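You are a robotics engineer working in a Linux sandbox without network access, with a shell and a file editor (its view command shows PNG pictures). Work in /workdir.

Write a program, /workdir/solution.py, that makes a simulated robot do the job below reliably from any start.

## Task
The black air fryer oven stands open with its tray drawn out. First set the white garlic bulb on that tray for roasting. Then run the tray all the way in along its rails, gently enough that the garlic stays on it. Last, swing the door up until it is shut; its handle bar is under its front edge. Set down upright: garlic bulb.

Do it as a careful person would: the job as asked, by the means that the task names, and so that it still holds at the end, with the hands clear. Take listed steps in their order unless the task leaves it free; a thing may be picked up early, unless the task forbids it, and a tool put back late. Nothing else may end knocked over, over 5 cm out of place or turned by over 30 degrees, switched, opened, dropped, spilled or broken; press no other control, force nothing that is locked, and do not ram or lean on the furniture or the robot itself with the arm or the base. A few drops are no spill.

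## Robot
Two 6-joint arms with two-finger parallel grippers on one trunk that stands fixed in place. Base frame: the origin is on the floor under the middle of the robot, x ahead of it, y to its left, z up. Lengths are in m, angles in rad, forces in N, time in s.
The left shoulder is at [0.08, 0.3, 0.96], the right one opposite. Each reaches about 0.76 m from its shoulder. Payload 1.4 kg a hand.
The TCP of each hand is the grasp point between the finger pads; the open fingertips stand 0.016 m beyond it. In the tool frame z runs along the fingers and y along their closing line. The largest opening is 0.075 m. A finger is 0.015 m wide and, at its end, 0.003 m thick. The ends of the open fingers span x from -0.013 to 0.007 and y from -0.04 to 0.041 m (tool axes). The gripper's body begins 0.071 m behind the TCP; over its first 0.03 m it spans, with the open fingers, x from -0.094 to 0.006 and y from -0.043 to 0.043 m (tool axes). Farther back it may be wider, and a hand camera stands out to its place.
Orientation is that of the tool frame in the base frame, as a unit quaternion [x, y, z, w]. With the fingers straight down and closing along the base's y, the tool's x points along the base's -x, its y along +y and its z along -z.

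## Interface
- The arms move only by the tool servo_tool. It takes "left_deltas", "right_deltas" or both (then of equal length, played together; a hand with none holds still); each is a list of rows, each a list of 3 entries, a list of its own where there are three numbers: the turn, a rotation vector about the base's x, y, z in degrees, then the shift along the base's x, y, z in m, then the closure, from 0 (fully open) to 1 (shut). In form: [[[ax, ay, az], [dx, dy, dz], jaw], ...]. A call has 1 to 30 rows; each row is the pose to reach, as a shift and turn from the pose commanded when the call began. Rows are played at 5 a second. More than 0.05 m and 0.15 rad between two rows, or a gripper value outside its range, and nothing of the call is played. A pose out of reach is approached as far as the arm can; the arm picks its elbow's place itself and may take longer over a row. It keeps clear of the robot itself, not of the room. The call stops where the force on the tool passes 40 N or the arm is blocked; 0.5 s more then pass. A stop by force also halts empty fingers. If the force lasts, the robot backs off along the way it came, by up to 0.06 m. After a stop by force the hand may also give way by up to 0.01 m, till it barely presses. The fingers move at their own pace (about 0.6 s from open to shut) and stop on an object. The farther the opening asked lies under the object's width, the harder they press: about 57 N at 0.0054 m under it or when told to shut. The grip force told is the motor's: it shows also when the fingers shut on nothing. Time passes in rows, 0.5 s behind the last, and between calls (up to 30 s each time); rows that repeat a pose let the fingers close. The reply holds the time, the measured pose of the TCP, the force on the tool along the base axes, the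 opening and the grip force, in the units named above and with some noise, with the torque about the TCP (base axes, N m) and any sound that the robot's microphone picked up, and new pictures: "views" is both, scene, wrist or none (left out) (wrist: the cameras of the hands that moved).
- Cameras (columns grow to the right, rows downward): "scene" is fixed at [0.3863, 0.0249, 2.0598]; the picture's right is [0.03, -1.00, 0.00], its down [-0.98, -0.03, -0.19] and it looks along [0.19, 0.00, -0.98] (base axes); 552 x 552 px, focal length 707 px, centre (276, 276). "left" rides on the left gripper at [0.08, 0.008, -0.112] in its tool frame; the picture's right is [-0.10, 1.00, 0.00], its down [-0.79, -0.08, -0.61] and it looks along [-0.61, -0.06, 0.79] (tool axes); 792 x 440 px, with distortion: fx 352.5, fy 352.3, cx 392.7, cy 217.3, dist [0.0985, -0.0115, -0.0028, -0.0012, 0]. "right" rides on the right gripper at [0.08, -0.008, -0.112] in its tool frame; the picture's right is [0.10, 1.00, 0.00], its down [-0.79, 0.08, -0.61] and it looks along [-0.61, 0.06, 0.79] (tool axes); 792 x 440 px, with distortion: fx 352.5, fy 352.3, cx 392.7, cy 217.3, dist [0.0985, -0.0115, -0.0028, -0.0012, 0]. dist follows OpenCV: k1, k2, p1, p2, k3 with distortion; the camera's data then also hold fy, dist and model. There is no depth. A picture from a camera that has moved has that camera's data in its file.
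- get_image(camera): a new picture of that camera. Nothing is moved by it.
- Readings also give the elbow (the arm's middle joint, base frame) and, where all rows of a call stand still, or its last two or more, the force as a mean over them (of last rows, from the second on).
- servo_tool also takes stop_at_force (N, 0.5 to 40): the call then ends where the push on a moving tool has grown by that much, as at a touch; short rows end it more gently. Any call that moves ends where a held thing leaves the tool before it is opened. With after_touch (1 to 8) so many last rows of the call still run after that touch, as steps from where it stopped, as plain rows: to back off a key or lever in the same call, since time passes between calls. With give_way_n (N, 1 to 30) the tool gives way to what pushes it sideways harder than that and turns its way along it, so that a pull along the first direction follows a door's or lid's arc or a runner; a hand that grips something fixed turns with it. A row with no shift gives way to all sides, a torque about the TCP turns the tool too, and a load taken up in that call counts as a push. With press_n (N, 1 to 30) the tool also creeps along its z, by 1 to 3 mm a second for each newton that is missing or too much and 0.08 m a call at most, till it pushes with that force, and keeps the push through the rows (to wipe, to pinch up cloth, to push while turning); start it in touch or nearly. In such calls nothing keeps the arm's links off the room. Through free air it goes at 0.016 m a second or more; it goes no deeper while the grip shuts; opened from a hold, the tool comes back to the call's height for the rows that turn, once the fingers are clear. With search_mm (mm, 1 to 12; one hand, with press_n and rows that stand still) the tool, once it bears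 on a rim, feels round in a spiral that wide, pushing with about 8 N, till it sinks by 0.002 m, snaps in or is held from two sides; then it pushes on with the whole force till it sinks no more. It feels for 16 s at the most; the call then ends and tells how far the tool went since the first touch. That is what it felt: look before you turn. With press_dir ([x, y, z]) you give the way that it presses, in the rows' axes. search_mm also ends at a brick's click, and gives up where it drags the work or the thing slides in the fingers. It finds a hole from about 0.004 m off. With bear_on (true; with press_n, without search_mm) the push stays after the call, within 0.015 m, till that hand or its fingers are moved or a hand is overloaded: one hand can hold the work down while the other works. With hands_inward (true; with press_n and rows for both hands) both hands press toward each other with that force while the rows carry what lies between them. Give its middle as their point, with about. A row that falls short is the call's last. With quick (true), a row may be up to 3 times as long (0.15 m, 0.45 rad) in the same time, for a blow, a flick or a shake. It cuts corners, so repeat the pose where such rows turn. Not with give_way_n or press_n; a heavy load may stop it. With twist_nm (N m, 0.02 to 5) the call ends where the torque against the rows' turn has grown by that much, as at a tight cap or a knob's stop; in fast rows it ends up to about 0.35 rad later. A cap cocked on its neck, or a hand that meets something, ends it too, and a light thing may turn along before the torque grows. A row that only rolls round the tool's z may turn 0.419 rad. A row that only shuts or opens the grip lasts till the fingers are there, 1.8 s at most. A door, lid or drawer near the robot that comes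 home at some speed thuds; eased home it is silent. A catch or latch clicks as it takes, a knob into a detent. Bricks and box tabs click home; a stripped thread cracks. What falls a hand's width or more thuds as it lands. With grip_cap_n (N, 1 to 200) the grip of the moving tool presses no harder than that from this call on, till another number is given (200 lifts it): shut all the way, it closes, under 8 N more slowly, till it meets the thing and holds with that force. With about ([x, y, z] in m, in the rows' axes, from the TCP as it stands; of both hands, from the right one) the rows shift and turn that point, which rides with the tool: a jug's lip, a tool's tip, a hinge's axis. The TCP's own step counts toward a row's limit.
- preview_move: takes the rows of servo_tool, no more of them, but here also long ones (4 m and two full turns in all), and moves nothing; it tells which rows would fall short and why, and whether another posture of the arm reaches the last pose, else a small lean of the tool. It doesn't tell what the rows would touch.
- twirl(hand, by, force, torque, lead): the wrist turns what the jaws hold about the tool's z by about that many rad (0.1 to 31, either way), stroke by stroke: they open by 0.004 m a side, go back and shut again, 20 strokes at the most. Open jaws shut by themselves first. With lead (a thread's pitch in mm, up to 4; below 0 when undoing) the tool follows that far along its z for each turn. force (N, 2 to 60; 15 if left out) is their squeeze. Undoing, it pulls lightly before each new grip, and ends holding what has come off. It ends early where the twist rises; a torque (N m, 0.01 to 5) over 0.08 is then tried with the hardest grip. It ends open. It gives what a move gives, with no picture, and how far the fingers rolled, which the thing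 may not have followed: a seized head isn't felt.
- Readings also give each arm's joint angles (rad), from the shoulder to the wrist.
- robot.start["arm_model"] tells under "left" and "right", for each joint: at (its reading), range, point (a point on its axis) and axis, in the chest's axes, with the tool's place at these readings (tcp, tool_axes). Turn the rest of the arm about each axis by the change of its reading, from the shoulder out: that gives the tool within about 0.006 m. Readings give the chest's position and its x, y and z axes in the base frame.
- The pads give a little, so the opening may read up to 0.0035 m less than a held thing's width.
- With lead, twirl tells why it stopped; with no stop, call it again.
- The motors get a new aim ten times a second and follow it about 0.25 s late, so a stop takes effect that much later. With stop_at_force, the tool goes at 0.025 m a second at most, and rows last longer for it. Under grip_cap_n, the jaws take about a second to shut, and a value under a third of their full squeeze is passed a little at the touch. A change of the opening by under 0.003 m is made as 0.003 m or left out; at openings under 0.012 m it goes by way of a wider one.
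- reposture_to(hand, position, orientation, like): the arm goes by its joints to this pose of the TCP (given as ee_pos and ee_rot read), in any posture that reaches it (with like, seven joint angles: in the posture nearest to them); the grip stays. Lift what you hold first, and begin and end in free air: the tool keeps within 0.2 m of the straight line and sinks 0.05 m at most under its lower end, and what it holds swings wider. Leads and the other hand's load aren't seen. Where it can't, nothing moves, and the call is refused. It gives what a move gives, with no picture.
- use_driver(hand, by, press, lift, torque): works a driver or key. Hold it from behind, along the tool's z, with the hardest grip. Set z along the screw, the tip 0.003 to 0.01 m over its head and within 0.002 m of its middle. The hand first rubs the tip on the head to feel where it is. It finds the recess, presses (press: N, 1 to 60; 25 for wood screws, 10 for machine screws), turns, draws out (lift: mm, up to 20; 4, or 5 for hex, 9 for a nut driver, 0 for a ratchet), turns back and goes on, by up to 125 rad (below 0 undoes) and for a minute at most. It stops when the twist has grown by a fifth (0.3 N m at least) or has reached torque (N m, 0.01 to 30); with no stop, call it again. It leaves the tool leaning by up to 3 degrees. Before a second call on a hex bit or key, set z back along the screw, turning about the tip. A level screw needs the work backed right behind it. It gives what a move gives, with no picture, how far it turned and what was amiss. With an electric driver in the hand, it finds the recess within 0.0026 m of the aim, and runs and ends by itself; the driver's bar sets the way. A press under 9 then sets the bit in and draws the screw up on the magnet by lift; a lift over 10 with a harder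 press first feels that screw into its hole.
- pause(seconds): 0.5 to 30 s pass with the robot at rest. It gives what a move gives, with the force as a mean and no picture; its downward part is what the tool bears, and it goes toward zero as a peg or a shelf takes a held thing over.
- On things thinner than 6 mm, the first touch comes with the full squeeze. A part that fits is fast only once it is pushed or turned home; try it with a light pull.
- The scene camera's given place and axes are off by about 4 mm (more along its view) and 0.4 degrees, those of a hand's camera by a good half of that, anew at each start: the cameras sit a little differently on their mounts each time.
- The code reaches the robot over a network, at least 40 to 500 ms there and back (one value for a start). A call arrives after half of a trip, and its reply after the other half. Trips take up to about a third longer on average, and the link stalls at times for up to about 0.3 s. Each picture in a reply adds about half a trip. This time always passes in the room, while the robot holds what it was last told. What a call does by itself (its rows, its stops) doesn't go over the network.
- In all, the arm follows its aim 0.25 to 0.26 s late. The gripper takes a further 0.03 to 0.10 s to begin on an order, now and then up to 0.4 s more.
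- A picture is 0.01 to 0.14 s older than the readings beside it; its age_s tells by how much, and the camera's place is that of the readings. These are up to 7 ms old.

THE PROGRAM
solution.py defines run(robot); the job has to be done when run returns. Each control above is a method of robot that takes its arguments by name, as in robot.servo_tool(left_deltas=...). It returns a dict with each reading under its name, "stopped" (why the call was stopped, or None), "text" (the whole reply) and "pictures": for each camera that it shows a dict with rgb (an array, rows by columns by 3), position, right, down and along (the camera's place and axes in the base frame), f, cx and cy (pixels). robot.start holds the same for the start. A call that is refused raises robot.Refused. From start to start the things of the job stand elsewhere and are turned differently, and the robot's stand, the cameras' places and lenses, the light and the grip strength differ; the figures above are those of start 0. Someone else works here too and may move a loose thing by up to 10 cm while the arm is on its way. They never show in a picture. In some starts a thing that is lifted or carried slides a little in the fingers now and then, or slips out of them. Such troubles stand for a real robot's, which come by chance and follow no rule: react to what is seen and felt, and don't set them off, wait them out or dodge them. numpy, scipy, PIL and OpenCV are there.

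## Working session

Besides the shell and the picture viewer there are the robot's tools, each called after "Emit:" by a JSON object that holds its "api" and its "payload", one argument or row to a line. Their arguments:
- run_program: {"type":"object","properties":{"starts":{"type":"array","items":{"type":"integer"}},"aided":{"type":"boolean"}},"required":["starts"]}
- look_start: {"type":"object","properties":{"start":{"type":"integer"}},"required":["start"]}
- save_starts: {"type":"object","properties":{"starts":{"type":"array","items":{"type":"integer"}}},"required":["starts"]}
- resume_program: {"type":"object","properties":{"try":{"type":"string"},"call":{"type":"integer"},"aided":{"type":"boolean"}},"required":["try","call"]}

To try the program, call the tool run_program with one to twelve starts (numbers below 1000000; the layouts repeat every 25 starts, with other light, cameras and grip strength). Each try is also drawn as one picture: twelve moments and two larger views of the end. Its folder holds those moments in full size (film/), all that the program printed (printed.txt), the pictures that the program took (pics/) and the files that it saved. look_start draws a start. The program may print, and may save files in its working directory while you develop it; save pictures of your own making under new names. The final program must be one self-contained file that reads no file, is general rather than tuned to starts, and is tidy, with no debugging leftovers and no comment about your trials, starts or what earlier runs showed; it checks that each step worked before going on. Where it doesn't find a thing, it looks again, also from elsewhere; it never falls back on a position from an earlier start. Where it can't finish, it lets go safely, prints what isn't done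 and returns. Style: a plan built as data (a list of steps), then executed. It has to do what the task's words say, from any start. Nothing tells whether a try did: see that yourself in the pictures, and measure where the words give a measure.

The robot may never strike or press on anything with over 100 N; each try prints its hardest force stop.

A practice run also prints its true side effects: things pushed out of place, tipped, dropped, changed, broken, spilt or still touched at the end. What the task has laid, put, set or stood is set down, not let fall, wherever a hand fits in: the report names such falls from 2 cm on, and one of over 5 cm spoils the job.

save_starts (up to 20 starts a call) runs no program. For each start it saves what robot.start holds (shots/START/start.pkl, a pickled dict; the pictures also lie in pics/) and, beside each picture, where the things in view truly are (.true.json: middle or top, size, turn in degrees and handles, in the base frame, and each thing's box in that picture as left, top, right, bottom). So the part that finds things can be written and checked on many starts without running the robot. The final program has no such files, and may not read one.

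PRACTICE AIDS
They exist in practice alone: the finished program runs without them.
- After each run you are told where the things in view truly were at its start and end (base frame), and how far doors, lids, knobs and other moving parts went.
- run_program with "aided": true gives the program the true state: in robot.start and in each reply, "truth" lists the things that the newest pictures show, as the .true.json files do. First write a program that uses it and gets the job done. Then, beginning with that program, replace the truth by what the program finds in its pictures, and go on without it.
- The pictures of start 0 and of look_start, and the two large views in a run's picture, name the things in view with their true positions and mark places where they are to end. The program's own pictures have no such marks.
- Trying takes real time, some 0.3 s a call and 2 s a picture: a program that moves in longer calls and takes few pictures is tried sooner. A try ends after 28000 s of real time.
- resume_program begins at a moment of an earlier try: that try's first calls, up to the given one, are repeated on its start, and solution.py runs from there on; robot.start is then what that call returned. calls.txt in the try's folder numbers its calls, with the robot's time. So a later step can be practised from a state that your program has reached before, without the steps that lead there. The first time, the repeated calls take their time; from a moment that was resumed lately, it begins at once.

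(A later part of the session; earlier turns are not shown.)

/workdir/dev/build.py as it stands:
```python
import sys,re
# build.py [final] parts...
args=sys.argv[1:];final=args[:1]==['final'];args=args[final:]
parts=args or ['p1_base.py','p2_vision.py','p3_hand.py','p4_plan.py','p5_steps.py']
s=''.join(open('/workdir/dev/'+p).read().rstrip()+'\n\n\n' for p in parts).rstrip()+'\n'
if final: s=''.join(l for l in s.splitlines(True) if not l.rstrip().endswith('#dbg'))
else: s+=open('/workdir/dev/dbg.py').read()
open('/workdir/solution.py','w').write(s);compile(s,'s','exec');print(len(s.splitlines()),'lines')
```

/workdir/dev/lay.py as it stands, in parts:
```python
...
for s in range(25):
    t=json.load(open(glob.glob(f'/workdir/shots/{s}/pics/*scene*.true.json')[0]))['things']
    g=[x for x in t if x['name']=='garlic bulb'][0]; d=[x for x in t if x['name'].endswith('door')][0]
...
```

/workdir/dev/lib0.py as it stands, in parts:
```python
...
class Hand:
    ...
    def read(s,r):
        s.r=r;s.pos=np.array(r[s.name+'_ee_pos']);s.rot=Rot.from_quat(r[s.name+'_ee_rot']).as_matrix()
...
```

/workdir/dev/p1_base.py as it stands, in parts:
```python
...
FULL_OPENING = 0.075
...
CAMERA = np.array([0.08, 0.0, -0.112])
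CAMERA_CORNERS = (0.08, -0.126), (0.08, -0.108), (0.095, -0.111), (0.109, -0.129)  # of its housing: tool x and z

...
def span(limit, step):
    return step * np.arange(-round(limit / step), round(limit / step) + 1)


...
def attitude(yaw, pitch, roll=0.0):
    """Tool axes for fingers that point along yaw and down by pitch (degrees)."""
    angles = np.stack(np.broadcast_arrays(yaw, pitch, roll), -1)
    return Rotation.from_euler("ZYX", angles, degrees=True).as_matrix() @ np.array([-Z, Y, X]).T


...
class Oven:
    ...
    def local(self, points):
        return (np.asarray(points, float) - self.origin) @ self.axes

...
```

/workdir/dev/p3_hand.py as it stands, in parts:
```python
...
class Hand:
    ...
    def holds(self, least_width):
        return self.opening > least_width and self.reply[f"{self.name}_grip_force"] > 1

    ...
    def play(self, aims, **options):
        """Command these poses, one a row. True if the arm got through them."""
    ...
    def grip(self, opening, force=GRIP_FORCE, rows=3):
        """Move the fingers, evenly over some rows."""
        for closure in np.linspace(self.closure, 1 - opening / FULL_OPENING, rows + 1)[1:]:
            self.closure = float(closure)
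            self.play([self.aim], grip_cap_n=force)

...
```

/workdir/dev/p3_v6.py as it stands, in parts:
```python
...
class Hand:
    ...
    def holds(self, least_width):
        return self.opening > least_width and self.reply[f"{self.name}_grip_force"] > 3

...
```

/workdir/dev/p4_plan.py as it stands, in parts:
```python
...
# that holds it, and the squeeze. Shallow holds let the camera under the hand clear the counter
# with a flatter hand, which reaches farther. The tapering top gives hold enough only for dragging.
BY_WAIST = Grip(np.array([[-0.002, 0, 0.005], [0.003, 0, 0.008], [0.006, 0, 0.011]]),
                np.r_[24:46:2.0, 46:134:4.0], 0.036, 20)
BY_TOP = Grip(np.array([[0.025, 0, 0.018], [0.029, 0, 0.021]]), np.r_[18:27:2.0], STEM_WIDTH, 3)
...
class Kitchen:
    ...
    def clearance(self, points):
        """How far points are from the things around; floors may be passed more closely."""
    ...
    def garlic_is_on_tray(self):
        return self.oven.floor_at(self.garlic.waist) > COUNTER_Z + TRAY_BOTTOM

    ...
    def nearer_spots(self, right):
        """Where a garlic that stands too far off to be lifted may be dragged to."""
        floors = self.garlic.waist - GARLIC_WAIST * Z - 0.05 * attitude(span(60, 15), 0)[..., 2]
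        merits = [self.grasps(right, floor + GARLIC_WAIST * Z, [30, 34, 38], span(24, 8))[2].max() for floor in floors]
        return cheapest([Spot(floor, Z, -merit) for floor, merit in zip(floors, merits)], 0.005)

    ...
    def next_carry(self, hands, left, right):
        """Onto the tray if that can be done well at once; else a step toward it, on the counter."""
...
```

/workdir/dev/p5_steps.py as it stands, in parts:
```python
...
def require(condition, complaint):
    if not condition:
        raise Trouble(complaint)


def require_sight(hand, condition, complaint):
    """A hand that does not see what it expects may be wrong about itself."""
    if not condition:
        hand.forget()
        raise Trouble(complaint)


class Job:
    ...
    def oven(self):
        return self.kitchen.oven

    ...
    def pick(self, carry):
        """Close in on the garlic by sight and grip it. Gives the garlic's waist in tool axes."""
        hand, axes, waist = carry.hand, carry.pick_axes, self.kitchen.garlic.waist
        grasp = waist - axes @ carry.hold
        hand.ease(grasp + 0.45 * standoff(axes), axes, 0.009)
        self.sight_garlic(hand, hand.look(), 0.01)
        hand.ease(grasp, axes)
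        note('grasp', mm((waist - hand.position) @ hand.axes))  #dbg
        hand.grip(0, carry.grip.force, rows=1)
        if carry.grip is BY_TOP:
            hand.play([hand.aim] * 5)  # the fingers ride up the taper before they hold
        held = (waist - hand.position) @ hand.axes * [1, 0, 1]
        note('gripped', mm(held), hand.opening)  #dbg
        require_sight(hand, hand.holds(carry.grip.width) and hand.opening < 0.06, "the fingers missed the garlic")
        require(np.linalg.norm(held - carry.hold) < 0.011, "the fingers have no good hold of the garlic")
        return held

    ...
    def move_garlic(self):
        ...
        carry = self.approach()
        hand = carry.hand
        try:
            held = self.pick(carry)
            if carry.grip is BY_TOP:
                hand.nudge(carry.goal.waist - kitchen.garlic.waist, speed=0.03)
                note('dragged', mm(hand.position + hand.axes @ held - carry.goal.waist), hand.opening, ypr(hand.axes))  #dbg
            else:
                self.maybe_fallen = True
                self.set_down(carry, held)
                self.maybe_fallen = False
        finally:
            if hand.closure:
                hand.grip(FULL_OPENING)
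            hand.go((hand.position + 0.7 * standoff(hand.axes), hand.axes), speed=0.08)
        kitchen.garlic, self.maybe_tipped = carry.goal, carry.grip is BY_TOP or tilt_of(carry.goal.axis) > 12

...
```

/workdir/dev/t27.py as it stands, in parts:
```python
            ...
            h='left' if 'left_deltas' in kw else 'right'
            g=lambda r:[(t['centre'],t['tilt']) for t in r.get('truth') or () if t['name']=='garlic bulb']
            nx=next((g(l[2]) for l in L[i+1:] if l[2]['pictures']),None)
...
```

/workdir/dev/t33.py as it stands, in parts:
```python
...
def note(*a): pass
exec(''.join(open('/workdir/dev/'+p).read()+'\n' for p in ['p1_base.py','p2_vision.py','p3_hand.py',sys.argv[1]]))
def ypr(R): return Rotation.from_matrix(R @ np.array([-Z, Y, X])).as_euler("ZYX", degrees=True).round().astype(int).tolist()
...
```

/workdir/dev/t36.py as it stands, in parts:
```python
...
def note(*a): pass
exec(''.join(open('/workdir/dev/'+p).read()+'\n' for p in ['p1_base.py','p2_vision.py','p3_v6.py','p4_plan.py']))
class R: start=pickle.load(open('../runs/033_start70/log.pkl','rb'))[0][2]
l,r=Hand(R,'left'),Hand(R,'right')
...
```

```bash
cd /workdir/dev; python3 - <<'E'
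def sub(f,a,b):
    s=open(f).read(); assert s.count(a)==1,(f,a); open(f,'w').write(s.replace(a,b))
sub('p1_base.py','(0.095, -0.111)','(0.093, -0.106)')
sub('p3_hand.py','_grip_force"] > 1','_grip_force"] > 3')
sub('p4_plan.py','''attitude(span(60, 15), 0)[..., 2]
''','''attitude(span(60, 15), 0)[..., 2]
        floors = floors[self.clearance(floors + 0.03 * Z) > 0.03]
''')
sub('p4_plan.py','''The tapering top gives hold enough only for dragging.
''','''The tapering top gives hold enough only for dragging,
# and only in a very light grip: a firmer one rides up and off it.
''')
sub('p5_steps.py','''        if carry.grip is BY_TOP:
            hand.play([hand.aim] * 5)  # the fingers ride up the taper before they hold
''','')
sub('p5_steps.py','''        require_sight(hand, hand.holds(carry.grip.width) and hand.opening < 0.06, "the fingers missed the garlic")
        require(np.linalg.norm(held - carry.hold) < 0.011, "the fingers have no good hold of the garlic")
''','''        require_sight(hand, carry.grip.width < hand.opening < 0.06, "the fingers missed the garlic")
''')
sub('p5_steps.py','''            else:
                self.maybe_fallen = True
''','''            else:
                require(hand.holds(carry.grip.width) and np.linalg.norm(held - carry.hold) < 0.011,
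                        "the fingers have no good hold of the garlic")
                self.maybe_fallen = True
''')
sub('p5_steps.py','''            if hand.closure:
                hand.grip(FULL_OPENING)
''','''            if hand.closure:
                hand.grip(FULL_OPENING, carry.grip.force)
''')
E
cat > t37.py <<'E'
import pickle,sys,json,glob
def load(parts):
    g={'note':lambda *a:None};exec(''.join(open('/workdir/dev/'+p).read()+'\n' for p in parts),g);return g
import numpy as np
from scipy.spatial.transform import Rotation
class R: start=pickle.load(open('../runs/033_start70/log.pkl','rb'))[0][2]
G=[load(['p1_v2.py','p2_vision.py','p3_v6.py','p4_v5.py']),load(['p1_base.py','p2_vision.py','p3_hand.py','p4_plan.py'])]
H=[(g['Hand'](R,'left'),g['Hand'](R,'right')) for g in G]
def ypr(R): return Rotation.from_matrix(R @ np.array([[0,0,-1],[0,1,0],[1,0,0]])).as_euler("ZYX", degrees=True).round().astype(int)[:2].tolist()
def chain(g,h,piv,gar,ber):
    k=g['Kitchen'](g['Oven'](np.array([*piv,.914])),g['Bulb'](np.array([*gar,.935])),ber);out=[]
    for i in range(4):
        c=k.next_carry(h,*h)
        if not c.hand: out.append('none');break
        out.append(f"{c.hand.name[0]}{'T' if c.grip is g['BY_TOP'] else ''}{c.room*1000:.0f} {ypr(c.pick_axes)} z{c.hold[2]*1000:.0f}>{ypr(c.put_axes)}{(k.oven.local(c.goal.waist)[:2]*1000).round().astype(int).tolist()}".replace(', ',','))
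        k.garlic=c.goal
        if k.garlic_is_on_tray(): break
    return ' | '.join(out)
for s in range(25):
    t=json.load(open(glob.glob(f'/workdir/shots/{s}/pics/*scene*.true.json')[0]))['things']
    gar=[x for x in t if x['name']=='garlic bulb'][0]['centre'][:2]; piv=[x for x in t if x['name'].endswith('door')][0]['pivot'][:2]
    ber=[np.array(x['centre']) for x in t if 'straw' in x['name']]
    a,b=[chain(g,h,piv,gar,ber) for g,h in zip(G,H)]
    print(s,'old',a);print('  new','same' if a==b else b)
E
python3 t37.py
```

```text
0 old r14 [48,42] z5>[22,42][-209,-270] | l14 [-14,34] z5>[-7,34][-83,50]
  new r14 [48,42] z5>[22,42][-209,-270] | l14 [-14,32] z5>[-7,32][-68,50]
1 old r14 [5,42] z5>[22,42][-209,-270] | l14 [-14,34] z5>[-7,34][-83,50]
  new r14 [5,42] z5>[22,42][-209,-270] | l14 [-14,32] z5>[-7,32][-68,50]
2 old r14 [13,42] z5>[17,42][-229,-270] | l14 [-19,32] z5>[-12,34][-96,50]
  new r14 [13,42] z5>[17,42][-229,-270] | l14 [-19,32] z5>[-12,32][-83,50]
3 old r14 [17,42] z5>[17,42][-229,-270] | l14 [-19,32] z5>[-12,34][-96,50]
  new r14 [17,42] z5>[17,42][-229,-270] | l14 [-19,32] z5>[-12,32][-83,50]
4 old l13 [-26,24] z5>[-7,32][-68,50]
  new l14 [-26,24] z5>[-12,30][-96,0]
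5 old r14 [9,42] z5>[22,42][-209,-270] | l14 [-14,34] z5>[-7,34][-83,50]
  new r14 [9,42] z5>[22,42][-209,-270] | l14 [-14,32] z5>[-7,32][-68,50]
6 old r11 [11,38] z5>[17,38][-229,-270] | l14 [-19,32] z5>[-12,34][-96,50]
  new r14 [11,38] z5>[17,38][-229,-270] | l14 [-19,32] z5>[-12,32][-83,50]
7 old r14 [18,42] z5>[17,42][-229,-270] | l14 [-19,32] z5>[-12,34][-96,50]
  new r14 [18,42] z5>[17,42][-229,-270] | l14 [-19,32] z5>[-12,32][-83,50]
8 old r14 [14,42] z5>[22,42][-209,-270] | l14 [-14,34] z5>[-7,34][-83,50]
  new r14 [14,42] z5>[22,42][-209,-270] | l14 [-14,32] z5>[-7,32][-68,50]
9 old r14 [5,42] z5>[17,42][-229,-270] | l14 [-19,32] z5>[-12,34][-96,50]
  new r14 [5,42] z5>[17,42][-229,-270] | l14 [-19,32] z5>[-12,32][-83,50]
10 old r14 [17,42] z5>[22,42][-209,-270] | l14 [-14,34] z5>[-7,34][-83,50]
  new r14 [17,42] z5>[22,42][-209,-270] | l14 [-14,32] z5>[-7,32][-68,50]
11 old r14 [16,42] z5>[17,42][-229,-290] | l14 [-47,34] z5>[-16,34][-53,0]
  new same
12 old r14 [16,42] z5>[22,42][-209,-270] | l14 [-14,34] z5>[-7,34][-83,50]
  new r14 [16,42] z5>[22,42][-209,-270] | l14 [-14,32] z5>[-7,32][-68,50]
13 old r14 [52,40] z5>[16,36][-96,-50]
  new r14 [52,36] z5>[16,36][-96,-50]
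14 old r14 [4,42] z5>[22,42][-209,-270] | l14 [-14,34] z5>[-7,34][-83,50]
  new r14 [4,42] z5>[22,42][-209,-270] | l14 [-14,32] z5>[-7,32][-68,50]
15 old r14 [9,42] z5>[22,42][-209,-270] | l14 [-14,34] z5>[-7,34][-83,50]
  new r14 [9,42] z5>[22,42][-209,-270] | l14 [-14,32] z5>[-7,32][-68,50]
16 old r14 [8,42] z5>[17,42][-229,-290] | l14 [-47,34] z5>[-16,34][-53,0]
  new same
17 old r14 [7,42] z5>[17,42][-229,-270] | l14 [-19,32] z5>[-12,34][-96,50]
  new r14 [7,42] z5>[17,42][-229,-270] | l14 [-19,32] z5>[-12,32][-83,50]
18 old r14 [4,40] z5>[22,40][-209,-270] | l14 [-14,34] z5>[-7,34][-83,50]
  new r14 [4,40] z5>[22,40][-209,-270] | l14 [-14,32] z5>[-7,32][-68,50]
19 old rT9 [6,24] z21>[15,26][-78,-301] | r12 [15,38] z5>[22,36][-209,-270] | l14 [-14,34] z5>[-7,34][-83,50]
  new r2 [6,28] z11>[22,28][-209,-270] | l14 [-14,32] z5>[-7,32][-68,50]
20 old l14 [-41,34] z5>[-7,34][-83,50]
  new l14 [-41,32] z5>[-7,32][-68,50]
21 old r14 [12,42] z5>[14,42][-229,-250] | l12 [-13,24] z5>[-16,34][-96,50]
  new r14 [12,42] z5>[14,42][-229,-250] | l12 [-13,24] z5>[-7,30][-96,50]
22 old r14 [2,40] z5>[22,40][-209,-270] | l14 [-14,34] z5>[-7,34][-83,50]
  new r14 [2,40] z5>[22,40][-209,-270] | l14 [-14,32] z5>[-7,32][-68,50]
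23 old r9 [9,38] z5>[22,38][-209,-270] | l14 [-14,34] z5>[-7,34][-83,50]
  new r14 [1,36] z5>[22,36][-209,-270] | l14 [-14,32] z5>[-7,32][-68,50]
24 old r14 [10,42] z5>[17,42][-229,-270] | l14 [-19,32] z5>[-12,34][-96,50]
  new r14 [10,42] z5>[17,42][-229,-270] | l14 [-19,32] z5>[-12,32][-83,50]
```

```bash
cd /workdir/dev; python3 build.py; cat sm.sh t28.py
```

```text
1434 lines
for d in ../runs/$1_*; do echo "== $(basename $d) $(grep -E 'SWING|SETTLE|TROUBLE|inspect|inside|door' $d/notes.txt | grep -v '^    c' | sed -E 's/ \[\]//g; s/^\[([0-9]+)\] /\1:/; s/inspect (left|right) \[.*\] /insp /; s/the garlic //; s/TROUBLE/!!/' | cut -c1-60 | tr '\n' '|')"; done
# last picture before the door is taken (tray in), and the last picture of all (door shut)
from tv import *
import glob,re
ims=[]
for d in sorted(sum((glob.glob(f'../runs/{a}*') for a in sys.argv[1:]),[])):
    P=sorted(glob.glob(d+'/pics/*left.png'),key=lambda f:int(f.split('/')[-1].split('_')[0]))
    ins=sorted(glob.glob(d+'/ov_*inside.jpg'))
    a=cv2.imread(ins[-1])[...,::-1] if ins else np.zeros((440,792,3),'uint8')
    b=(255*(cv2.imread(P[-1])[::-1,::-1,::-1]/255)**.6).astype('uint8')
    a=np.ascontiguousarray(cv2.resize(a[90:370,240:560],(400,350)));cv2.putText(a,d.split('/')[-1],(5,20),0,.6,(255,255,0),2)
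    ims.append(np.hstack([a,cv2.resize(b,(630,350))]))
save(ims,2,k=.8)
```

Emit:
{"api": "run_program", "payload": {
  "starts": [19,44,69,87,93,23,4],
  "aided": true
}}

```text
start 19: the program ran to its end; ended at 217 s after 124 calls; force stops 0; side effects: none; picture: runs/047_start19/film.png
truly, at the start (base frame, m): garlic bulb middle [0.745, -0.131, 0.943], turned -63.0 degrees; air fryer oven tray top [0.745, 0.17, 0.993], turned -90.0 degrees; air fryer oven tray middle [0.745, 0.17, 0.993], slid to 0.17 (shut 0.0, open 0.17); air fryer oven door middle [0.642, 0.17, 0.948], turned to 81.8 degrees (shut 0.0, open 88.0); fruit tartlet middle [0.53, 0.4, 0.933]; hulled strawberry middle [0.625, -0.198, 0.932], turned -180.0 degrees; snack tray middle [0.585, 0.43, 0.925], turned -176.0 degrees; fruit tartlet middle [0.55, 0.5, 0.933]; fruit tartlet middle [0.6, 0.43, 0.933]; fruit tartlet middle [0.63, 0.351, 0.932]; fruit tartlet middle [0.63, 0.51, 0.933]; can drawer middle [0.744, -0.11, 0.746], slid to 0.0 (shut 0.0, open 0.432)
truly, at the end (base frame, m): air fryer oven door middle [0.769, 0.17, 1.066], turned to 0.0 degrees (shut 0.0, open 88.0); fruit tartlet middle [0.53, 0.4, 0.933]; hulled strawberry middle [0.625, -0.198, 0.932], turned -180.0 degrees; snack tray middle [0.585, 0.43, 0.925], turned -176.0 degrees; fruit tartlet middle [0.63, 0.35, 0.933]; fruit tartlet middle [0.6, 0.43, 0.933]; fruit tartlet middle [0.55, 0.5, 0.933]; fruit tartlet middle [0.63, 0.51, 0.933]
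truly, parts that move: air fryer oven tray slides from 0 (shut) to 170 (open) mm: 170 at the start, -0 to 170 on the way, 0 at the end; air fryer oven door turns from 0 (shut) to 88 (open) degrees: 81.8 at the start, -0 to 81.9 on the way, 0 at the end; can drawer slides from 0 (shut) to 432 (open) mm: 0 at the start, 0 to 0 on the way, 0 at the end; air fryer oven dial turns from 0 (shut) to 270 (open) degrees: 0 at the start, 0 to 0 on the way, 0 at the end; utensil top drawer slides from 0 (shut) to 432 (open) mm: 0 at the start, 0 to 0 on the way, 0 at the end
Done.

start 44: the program ran to its end; ended at 236 s after 119 calls; force stops 0; side effects: none; picture: runs/047_start44/film.png
truly, at the start (base frame, m): garlic bulb middle [0.745, -0.131, 0.943], turned -63.0 degrees; air fryer oven tray top [0.745, 0.17, 0.993], turned -90.0 degrees; air fryer oven tray middle [0.745, 0.17, 0.993], slid to 0.17 (shut 0.0, open 0.17); air fryer oven door middle [0.642, 0.17, 0.948], turned to 81.8 degrees (shut 0.0, open 88.0); fruit tartlet middle [0.53, 0.4, 0.933]; hulled strawberry middle [0.625, -0.198, 0.932], turned -180.0 degrees; snack tray middle [0.585, 0.43, 0.925], turned -176.0 degrees; fruit tartlet middle [0.55, 0.5, 0.933]; fruit tartlet middle [0.6, 0.43, 0.933]; fruit tartlet middle [0.63, 0.351, 0.932]; fruit tartlet middle [0.63, 0.51, 0.933]; can drawer middle [0.744, -0.11, 0.746], slid to 0.0 (shut 0.0, open 0.432)
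truly, at the end (base frame, m): air fryer oven door middle [0.769, 0.17, 1.066], turned to 0.0 degrees (shut 0.0, open 88.0); fruit tartlet middle [0.53, 0.4, 0.933]; snack tray middle [0.585, 0.43, 0.925], turned -176.0 degrees; hulled strawberry middle [0.625, -0.198, 0.932], turned -180.0 degrees; fruit tartlet middle [0.6, 0.43, 0.933]; fruit tartlet middle [0.63, 0.35, 0.933]; fruit tartlet middle [0.55, 0.5, 0.933]; fruit tartlet middle [0.63, 0.51, 0.933]
truly, parts that move: air fryer oven tray slides from 0 (shut) to 170 (open) mm: 170 at the start, -0 to 170 on the way, 0 at the end; air fryer oven door turns from 0 (shut) to 88 (open) degrees: 81.8 at the start, -0 to 81.9 on the way, 0 at the end; can drawer slides from 0 (shut) to 432 (open) mm: 0 at the start, 0 to 0 on the way, 0 at the end; air fryer oven dial turns from 0 (shut) to 270 (open) degrees: 0 at the start, 0 to 0 on the way, 0 at the end; utensil top drawer slides from 0 (shut) to 432 (open) mm: 0 at the start, 0 to 0 on the way, 0 at the end
Done.

start 69: the program ran to its end; ended at 231 s after 117 calls; force stops 0; side effects: none; picture: runs/047_start69/film.png
truly, at the start (base frame, m): garlic bulb middle [0.745, -0.131, 0.943], turned -63.0 degrees; air fryer oven tray top [0.745, 0.17, 0.993], turned -90.0 degrees; air fryer oven tray middle [0.745, 0.17, 0.993], slid to 0.17 (shut 0.0, open 0.17); air fryer oven door middle [0.642, 0.17, 0.948], turned to 81.8 degrees (shut 0.0, open 88.0); fruit tartlet middle [0.53, 0.4, 0.933]; hulled strawberry middle [0.625, -0.198, 0.932], turned -180.0 degrees; snack tray middle [0.585, 0.43, 0.925], turned -176.0 degrees; fruit tartlet middle [0.55, 0.5, 0.933]; fruit tartlet middle [0.6, 0.43, 0.933]; fruit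 tartlet middle [0.63, 0.351, 0.932]; fruit tartlet middle [0.63, 0.51, 0.933]; can drawer middle [0.744, -0.11, 0.746], slid to 0.0 (shut 0.0, open 0.432)
truly, at the end (base frame, m): air fryer oven door middle [0.769, 0.17, 1.066], turned to 0.0 degrees (shut 0.0, open 88.0); fruit tartlet middle [0.53, 0.4, 0.933]; hulled strawberry middle [0.625, -0.198, 0.932], turned -180.0 degrees; snack tray middle [0.585, 0.43, 0.925], turned -176.0 degrees; fruit tartlet middle [0.63, 0.35, 0.933]; fruit tartlet middle [0.6, 0.43, 0.933]; fruit tartlet middle [0.55, 0.5, 0.933]; fruit tartlet middle [0.63, 0.51, 0.933]
truly, parts that move: air fryer oven tray slides from 0 (shut) to 170 (open) mm: 170 at the start, -0 to 170 on the way, 0 at the end; air fryer oven door turns from 0 (shut) to 88 (open) degrees: 81.8 at the start, -0 to 81.9 on the way, 0 at the end; can drawer slides from 0 (shut) to 432 (open) mm: 0 at the start, 0 to 0 on the way, 0 at the end; air fryer oven dial turns from 0 (shut) to 270 (open) degrees: 0 at the start, 0 to 0 on the way, 0 at the end; utensil top drawer slides from 0 (shut) to 432 (open) mm: 0 at the start, 0 to 0 on the way, 0 at the end
Done.

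start 87: the program ran to its end; ended at 256 s after 130 calls; force stops 0; side effects: none; picture: runs/047_start87/film.png
truly, at the start (base frame, m): garlic bulb middle [0.659, -0.124, 0.943], turned 3.0 degrees; air fryer oven tray top [0.745, 0.17, 0.993], turned -90.0 degrees; air fryer oven tray middle [0.745, 0.17, 0.993], slid to 0.17 (shut 0.0, open 0.17); air fryer oven door middle [0.642, 0.17, 0.948], turned to 81.8 degrees (shut 0.0, open 88.0); hulled strawberry middle [0.567, -0.28, 0.932], turned -180.0 degrees; fruit tartlet middle [0.53, 0.4, 0.933]; snack tray middle [0.585, 0.43, 0.925], turned -176.0 degrees; fruit tartlet middle [0.55, 0.5, 0.933]; fruit tartlet middle [0.6, 0.43, 0.933]; fruit tartlet middle [0.63, 0.351, 0.932]; fruit tartlet middle [0.63, 0.51, 0.933]; can drawer middle [0.744, -0.11, 0.746], slid to 0.0 (shut 0.0, open 0.432)
truly, at the end (base frame, m): air fryer oven door middle [0.769, 0.17, 1.066], turned to 0.0 degrees (shut 0.0, open 88.0); fruit tartlet middle [0.53, 0.4, 0.933]; hulled strawberry middle [0.567, -0.28, 0.932], turned -180.0 degrees; snack tray middle [0.585, 0.43, 0.925], turned -176.0 degrees; fruit tartlet middle [0.63, 0.35, 0.933]; fruit tartlet middle [0.6, 0.43, 0.933]; fruit tartlet middle [0.55, 0.5, 0.933]; fruit tartlet middle [0.63, 0.51, 0.933]
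truly, parts that move: air fryer oven tray slides from 0 (shut) to 170 (open) mm: 170 at the start, -0 to 170 on the way, 0.4 at the end; air fryer oven door turns from 0 (shut) to 88 (open) degrees: 81.8 at the start, -0 to 81.9 on the way, 0 at the end; can drawer slides from 0 (shut) to 432 (open) mm: 0 at the start, 0 to 0 on the way, 0 at the end; air fryer oven dial turns from 0 (shut) to 270 (open) degrees: 0 at the start, 0 to 0 on the way, 0 at the end; utensil top drawer slides from 0 (shut) to 432 (open) mm: 0 at the start, 0 to 0 on the way, 0 at the end
Trying to set the garlic upright on the tray: the garlic is not where it was.
Done.

start 93: the program ran to its end; ended at 205 s after 119 calls; force stops 0; side effects: none; picture: runs/047_start93/film.png
truly, at the start (base frame, m): garlic bulb middle [0.705, -0.26, 0.943], turned -83.0 degrees; air fryer oven tray top [0.745, 0.17, 0.993], turned -90.0 degrees; air fryer oven tray middle [0.745, 0.17, 0.993], slid to 0.17 (shut 0.0, open 0.17); air fryer oven door middle [0.642, 0.17, 0.948], turned to 81.8 degrees (shut 0.0, open 88.0); hulled strawberry middle [0.625, -0.349, 0.932], turned -180.0 degrees; fruit tartlet middle [0.53, 0.4, 0.933]; snack tray middle [0.585, 0.43, 0.925], turned -176.0 degrees; fruit tartlet middle [0.55, 0.5, 0.933]; fruit tartlet middle [0.6, 0.43, 0.933]; fruit tartlet middle [0.63, 0.351, 0.932]; fruit tartlet middle [0.63, 0.51, 0.933]; can drawer middle [0.744, -0.11, 0.746], slid to 0.0 (shut 0.0, open 0.432)
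truly, at the end (base frame, m): air fryer oven door middle [0.769, 0.17, 1.066], turned to 0.0 degrees (shut 0.0, open 88.0); fruit tartlet middle [0.53, 0.4, 0.933]; hulled strawberry middle [0.625, -0.349, 0.932], turned -180.0 degrees; snack tray middle [0.585, 0.43, 0.925], turned -176.0 degrees; fruit tartlet middle [0.63, 0.35, 0.933]; fruit tartlet middle [0.6, 0.43, 0.933]; fruit tartlet middle [0.55, 0.5, 0.933]; fruit tartlet middle [0.63, 0.51, 0.933]
truly, parts that move: air fryer oven tray slides from 0 (shut) to 170 (open) mm: 170 at the start, -0 to 170 on the way, 0 at the end; air fryer oven door turns from 0 (shut) to 88 (open) degrees: 81.8 at the start, -0 to 81.9 on the way, 0 at the end; can drawer slides from 0 (shut) to 432 (open) mm: 0 at the start, 0 to 0 on the way, 0 at the end; air fryer oven dial turns from 0 (shut) to 270 (open) degrees: 0 at the start, 0 to 0 on the way, 0 at the end; utensil top drawer slides from 0 (shut) to 432 (open) mm: 0 at the start, 0 to 0 on the way, 0 at the end
Done.

start 23: the program ran to its end; ended at 915 s after 364 calls; force stops 0; side effects: none; picture: runs/047_start23/film.png
truly, at the start (base frame, m): garlic bulb middle [0.715, -0.194, 0.943], turned -52.0 degrees; air fryer oven tray top [0.745, 0.17, 0.993], turned -90.0 degrees; air fryer oven tray middle [0.745, 0.17, 0.993], slid to 0.17 (shut 0.0, open 0.17); air fryer oven door middle [0.642, 0.17, 0.948], turned to 81.8 degrees (shut 0.0, open 88.0); fruit tartlet middle [0.53, 0.4, 0.933]; snack tray middle [0.585, 0.43, 0.925], turned -176.0 degrees; hulled strawberry middle [0.703, -0.28, 0.932], turned 180.0 degrees; fruit tartlet middle [0.55, 0.5, 0.933]; fruit tartlet middle [0.6, 0.43, 0.933]; fruit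 tartlet middle [0.63, 0.351, 0.932]; fruit tartlet middle [0.63, 0.51, 0.933]; can drawer middle [0.744, -0.11, 0.746], slid to 0.0 (shut 0.0, open 0.432)
truly, at the end (base frame, m): garlic bulb middle [0.803, -0.231, 0.943], turned -58.0 degrees; air fryer oven tray top [0.745, 0.17, 0.993], turned -90.0 degrees; air fryer oven tray middle [0.745, 0.17, 0.993], slid to 0.17 (shut 0.0, open 0.17); air fryer oven door middle [0.642, 0.17, 0.948], turned to 81.8 degrees (shut 0.0, open 88.0); fruit tartlet middle [0.53, 0.4, 0.933]; snack tray middle [0.585, 0.43, 0.925], turned -176.0 degrees; fruit tartlet middle [0.63, 0.351, 0.932]; fruit tartlet middle [0.6, 0.43, 0.933]; fruit tartlet middle [0.55, 0.5, 0.933]; hulled strawberry middle [0.703, -0.28, 0.932], turned 180.0 degrees; fruit tartlet middle [0.63, 0.51, 0.933]
truly, parts that move: air fryer oven tray slides from 0 (shut) to 170 (open) mm: 170 at the start, 170 to 170 on the way, 170 at the end; air fryer oven door turns from 0 (shut) to 88 (open) degrees: 81.8 at the start, 81.8 to 81.8 on the way, 81.8 at the end; can drawer slides from 0 (shut) to 432 (open) mm: 0 at the start, 0 to 0 on the way, 0 at the end
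Trying to set the garlic upright on the tray: the garlic is not where it was.
Trying to set the garlic upright on the tray: the fingers missed the garlic.
Trying to set the garlic upright on the tray: the fingers missed the garlic.
Trying to set the garlic upright on the tray: the fingers missed the garlic.
Trying to set the garlic upright on the tray: the fingers missed the garlic.
Trying to set the garlic upright on the tray: the fingers missed the garlic.
Trying to set the garlic upright on the tray: the fingers missed the garlic.
Trying to set the garlic upright on the tray: no way to take the garlic was found.
Trying to set the garlic upright on the tray: no way to take the garlic was found.
Trying to set the garlic upright on the tray: no way to take the garlic was found.
Trying to set the garlic upright on the tray: the garlic is out of reach.
Trying to set the garlic upright on the tray: the garlic is out of reach.
Trying to set the garlic upright on the tray: the garlic is out of reach.
Trying to set the garlic upright on the tray: the garlic is out of reach.
Trying to set the garlic upright on the tray: the garlic is out of reach.
Trying to set the garlic upright on the tray: the garlic is out of reach.
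Trying to set the garlic upright on the tray: the garlic is out of reach.
Trying to set the garlic upright on the tray: the garlic is out of reach.
Trying to set the garlic upright on the tray: the garlic is out of reach.
Trying to set the garlic upright on the tray: the garlic is out of reach.
Trying to set the garlic upright on the tray: the garlic is out of reach.
Trying to set the garlic upright on the tray: the garlic is out of reach.
Not done: set the garlic upright on the tray; run the tray all the way in; swing the door shut

start 4: the program ran to its end; ended at 178 s after 96 calls; force stops 0; side effects: none; picture: runs/047_start4/film.png
truly, at the start (base frame, m): garlic bulb middle [0.578, -0.167, 0.943], turned 118.0 degrees; air fryer oven tray top [0.745, 0.17, 0.993], turned -90.0 degrees; air fryer oven tray middle [0.745, 0.17, 0.993], slid to 0.17 (shut 0.0, open 0.17); air fryer oven door middle [0.642, 0.17, 0.948], turned to 81.8 degrees (shut 0.0, open 88.0); fruit tartlet middle [0.53, 0.4, 0.933]; snack tray middle [0.585, 0.43, 0.925], turned -176.0 degrees; hulled strawberry middle [0.708, -0.28, 0.932], turned -180.0 degrees; fruit tartlet middle [0.55, 0.5, 0.933]; fruit tartlet middle [0.6, 0.43, 0.933]; fruit tartlet middle [0.63, 0.351, 0.932]; fruit tartlet middle [0.63, 0.51, 0.933]; can drawer middle [0.744, -0.11, 0.746], slid to 0.0 (shut 0.0, open 0.432)
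truly, at the end (base frame, m): air fryer oven door middle [0.769, 0.17, 1.066], turned to 0.0 degrees (shut 0.0, open 88.0); fruit tartlet middle [0.53, 0.4, 0.933]; snack tray middle [0.585, 0.43, 0.925], turned -176.0 degrees; fruit tartlet middle [0.63, 0.35, 0.933]; fruit tartlet middle [0.6, 0.43, 0.933]; fruit tartlet middle [0.55, 0.5, 0.933]; fruit tartlet middle [0.63, 0.51, 0.933]; hulled strawberry middle [0.708, -0.28, 0.932], turned -180.0 degrees
truly, parts that move: air fryer oven tray slides from 0 (shut) to 170 (open) mm: 170 at the start, -0 to 170 on the way, 0 at the end; air fryer oven door turns from 0 (shut) to 88 (open) degrees: 81.8 at the start, -0 to 81.9 on the way, 0 at the end; can drawer slides from 0 (shut) to 432 (open) mm: 0 at the start, 0 to 0 on the way, 0 at the end; air fryer oven dial turns from 0 (shut) to 270 (open) degrees: 0 at the start, 0 to 0 on the way, 0 at the end; utensil top drawer slides from 0 (shut) to 432 (open) mm: 0 at the start, 0 to 0 on the way, 0 at the end
Done.
```

```bash
cd /workdir; cp dev/final_v1.py solution.py; for d in runs/047*; do echo == $d; grep -E "^\[[0-9]+\] (survey|carry!|grasp|gripped|dragged|TROUBLE)" $d/notes.txt | sed 's/(array.*np.float64([-0-9.]*))//; s/  */ /g' | cut -c1-110 | head -24; done
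```

```text
== runs/047_start19
[3] survey [ 733. -128.6 935. ] 0.681 [([0.745, -0.131, 0.943], 0)]
[6] carry! right 0.001 -0.016 [ 6.3 30. 0. ] [3. 0. 8.] [-209. -290. 21.] [20.2 30. 0. ] 0.0
[14] grasp [-0.6 0.3 8. ]
[15] gripped [ 0.1 -0. 5.7] 0.046
[32] survey [ 556.9 -118.9 935. ] 0.72 [([0.568, -0.122, 0.943], 0)]
[35] carry! left 0.014 0.02 [-16.1 32. 0. ] [-2. 0. 5.] [-83. 0. 100.] [-11.7 32. -0. ] 0.0
[41] grasp [-0.3 -0.5 3.9]
[42] gripped [ 0.3 -0. 3.7] 0.05
[59] survey [ 686.2 175.1 1014. ] 0.746 [([0.697, 0.172, 1.023], 0)]
== runs/047_start23
[3] survey [ 712.3 -202.4 935. ] 0.69 [([0.715, -0.194, 0.943], 0)]
[6] carry! right 0.01 0.01 [ 0.5 34. 0. ] [-2. 0. 5.] [-209. -270. 21.] [21. 34. 0.] 0.0
[11] TROUBLE the garlic is not where it was
[13] survey [ 785.3 -240.4 935. ] 0.675 [([0.788, -0.233, 0.943], 0)]
[22] carry! right 0.001 -0.029 [ 4.7 20. -0. ] [29. 0. 21.] [ -30.2 -387. 21.8] [ 6.1 24. 0. ] 4.0
[30] grasp [31.8 -0.8 23.3]
[31] gripped [34.9 -0. 21.2] 0.016
[33] dragged [ 42.5 -13.1 8.4] 0.0 [ 4.4 14.9 0.5]
[39] survey [ 788.4 -240.6 935. ] 0.661 [([0.791, -0.233, 0.943], 0)]
[48] carry! right -0.003 -0.046 [ 4.7 18. 0. ] [29. 0. 21.] [ -28.3 -400.2 22.1] [ 5. 24. 0.] 6.0
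[55] grasp [41.1 -0.2 22.4]
[56] gripped [43.4 0. 19.9] 0.0
[60] TROUBLE the fingers missed the garlic
[62] survey [ 787.4 -240.2 935. ] 0.686 [([0.792, -0.233, 0.943], 0)]
[71] carry! right -0.002 -0.039 [ 4.7 20. 0. ] [25. 0. 18.] [ -29.2 -399.6 22.1] [ 5.1 26. 0. ] 6.0
[79] grasp [32.4 -0.4 25.4]
[80] gripped [38.9 -0. 22.1] 0.01
[82] dragged [49.6 -0.2 13.6] 0.0 [ 5. 11.7 0.1]
[88] survey [ 791.2 -239.7 935. ] 0.685 [([0.793, -0.231, 0.943], 0)]
[97] carry! right -0.003 -0.046 [ 4.7 18. 0. ] [29. 0. 21.] [ -25.5 -399.1 22.1] [ 5.1 24. -0. ] 6.0
[104] grasp [36.3 0.5 24.1]
[105] gripped [44.2 0. 19.6] 0.0
[109] TROUBLE the fingers missed the garlic
[111] survey [ 792.5 -240.4 935. ] 0.673 [([0.795, -0.232, 0.943], 0)]
== runs/047_start4
[3] survey [ 576.1 -171.4 935. ] 0.657 [([0.578, -0.167, 0.943], 0)]
[6] carry! left 0.007 0.011 [-26.4 24. 0. ] [-2. 0. 5.] [-96. 0. 101.1] [-12.7 30. -0. ] 6.0
[12] grasp [-1.4 1.2 5.5]
[13] gripped [-0.8 0. 5. ] 0.05
[33] survey [ 671.9 156.2 1014. ] 0.776 [([0.676, 0.161, 1.023], 0)]
== runs/047_start44
[3] survey [ 737.8 -143.8 935. ] 0.701 [([0.745, -0.131, 0.943], 0)]
[6] carry! right 0.002 -0.013 [ 5. 30. 0.] [3. 0. 8.] [-209. -270. 21.] [20.8 30. 0. ] 0.0
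[12] grasp [ 1.8 -0.2 8.2]
[13] gripped [ 1.7 -0. 8.8] 0.045
[30] survey [ 553. -115.1 935. ] 0.718 [([0.56, -0.103, 0.943], 0)]
[33] carry! left 0.014 0.02 [-8.1 32. -0. ] [-2. 0. 5.] [-83. 0. 100.] [-13. 32. -0.] 0.0
[41] grasp [-6.9 0.2 0.3]
[42] gripped [-8.3 -0. 2.8] 0.05
[58] survey [ 686.2 160.4 1014. ] 0.791 [([0.692, 0.172, 1.023], 0)]
== runs/047_start69
[3] survey [ 742.3 -131. 935. ] 0.66 [([0.745, -0.131, 0.943], 0)]
[6] carry! right 0.002 -0.017 [ 5.9 28. 0. ] [ 6. 0. 11.] [-209. -270. 21.] [21.6 28. 0. ] 0.0
[11] grasp [ 5.6 -0.3 10.9]
[12] gripped [ 6.5 0. 11.6] 0.041
[29] survey [ 559.4 -101.6 935. ] 0.709 [([0.562, -0.102, 0.943], 0)]
[32] carry! left 0.014 0.02 [-6.8 32. -0. ] [-2. 0. 5.] [-83. 0. 100.] [-11.8 32. -0. ] 0.0
[37] grasp [-0.4 1.4 4.9]
[38] gripped [1. 0. 4.4] 0.05
[53] survey [ 694.9 171.6 1014. ] 0.704 [([0.697, 0.17, 1.023], 0)]
== runs/047_start87
[3] survey [ 662.7 -128.5 935. ] 0.72 [([0.659, -0.124, 0.943], 0)]
[6] carry! right 0.014 0.014 [-0.1 42. 0. ] [-2. 0. 5.] [-229. -290. 21.] [19.8 42. 0. ] 0.0
[13] grasp [-7.4 0.7 1. ]
[14] gripped [-6.6 0. 1.9] 0.044
[32] survey [ 547.8 -125.1 935. ] 0.715 [([0.544, -0.121, 0.943], 0)]
[35] TROUBLE the garlic is not where it was
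[37] survey [ 532.4 -207.4 935. ] 0.721 [([0.528, -0.203, 0.943], 0)]
[47] carry! left 0.014 0.022 [-47. 30. 0.] [-2. 0. 5.] [-53. 0. 100.] [-11.5 30. -0. ] 0.0
[52] grasp [-3.6 0.1 4.7]
[53] gripped [-2.9 0. 4.2] 0.044
[70] survey [ 713.1 146.5 1014. ] 0.782 [([0.71, 0.15, 1.023], 0)]
== runs/047_start93
[3] survey [ 705.9 -269.9 935. ] 0.675 [([0.705, -0.26, 0.943], 0)]
[6] carry! right 0.014 0.014 [ 2.7 38. 0. ] [-2. 0. 5.] [-229. -290. 21.] [19.7 38. 0. ] 0.0
[11] grasp [-3.8 -0.2 5.2]
[12] gripped [-1. -0. 4.6] 0.051
[30] survey [ 544.3 -125.9 935. ] 0.705 [([0.543, -0.118, 0.943], 0)]
[33] carry! left 0.014 0.02 [-9.3 32. 0. ] [-2. 0. 5.] [-83. 0. 100.] [-12.5 32. 0. ] 0.0
[40] grasp [-1.7 2.3 4.2]
[41] gripped [-4.7 0. 3.4] 0.044
[57] survey [ 698.8 158.5 1014. ] 0.808 [([0.694, 0.166, 1.023], 0)]
```

```bash
cd /workdir; ls; ls dev; md5sum solution.py dev/final_v1.py; wc -l dev/p*.py solution.py
```

```text
dev
pics
runs
shots
solution.py
start0
a1.py
a10.py
a11.py
a12.py
a13.py
a2.py
a3.py
a4.py
a5.py
a6.py
a7.py
a8.py
a9.py
build.py
c1.py
c2.py
c3.py
c4.py
c5.py
c6.py
c7.py
crop.py
dbg.py
e1.py
e10.py
e11.py
e12.py
e2.py
e3.py
e4.py
e5.py
e6.py
e7.py
e8.py
e9.py
e9a.py
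errs.pkl
final_v1.py
fits.pkl
kin.py
lay.py
lg.py
lg2.py
lg3.py
lib0.py
mont.py
mv.py
p1_base.py
p1_v1.py
p1_v2.py
p2_v1.py
p2_v2.py
p2_vision.py
p3_hand.py
p3_v3.py
p3_v4.py
p3_v5.py
p3_v6.py
p4_plan.py
p4_rolled.py
p4_rolled2.py
p4_v3.py
p4_v4.py
p4_v5.py
p5_old.py
p5_rolled.py
p5_rolled2.py
p5_steps.py
p5_v2.py
p5_v3.py
p5_v4.py
p5_v5.py
p5_v6.py
p5_v7.py
p5_v8.py
pn.pkl
scene_eval.pkl
sm.sh
t1.py
t10.py
t11.py
t12.py
t13.py
t14.py
t15.py
t16.py
t17.py
t18.py
t19.py
t2.py
t20.py
t21.py
t22.py
t23.py
t24.py
t25.py
t26.py
t27.py
t28.py
t29.py
t3.py
t30.py
t31.py
t32.py
t33.py
t34.py
t35.py
t36.py
t37.py
t4.py
t5.py
t6.py
t7.py
t8.py
t9.py
tv.py
vis0.py
wrist.pkl
wrist2.pkl
941c2fc8e114b20b4b140a920bcd4ec0  solution.py
941c2fc8e114b20b4b140a920bcd4ec0  dev/final_v1.py
   163 dev/p1_base.py
   160 dev/p1_v1.py
   161 dev/p1_v2.py
   331 dev/p2_v1.py
   356 dev/p2_v2.py
   361 dev/p2_vision.py
   260 dev/p3_hand.py
   193 dev/p3_v3.py
   241 dev/p3_v4.py
   250 dev/p3_v5.py
   260 dev/p3_v6.py
   197 dev/p4_plan.py
   209 dev/p4_rolled.py
   211 dev/p4_rolled2.py
   175 dev/p4_v3.py
   187 dev/p4_v4.py
   195 dev/p4_v5.py
   273 dev/p5_old.py
   393 dev/p5_rolled.py
   396 dev/p5_rolled2.py
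   393 dev/p5_steps.py
   322 dev/p5_v2.py
   359 dev/p5_v3.py
   365 dev/p5_v4.py
   373 dev/p5_v5.py
   375 dev/p5_v6.py
   382 dev/p5_v7.py
   393 dev/p5_v8.py
  1347 solution.py
  9281 total
```

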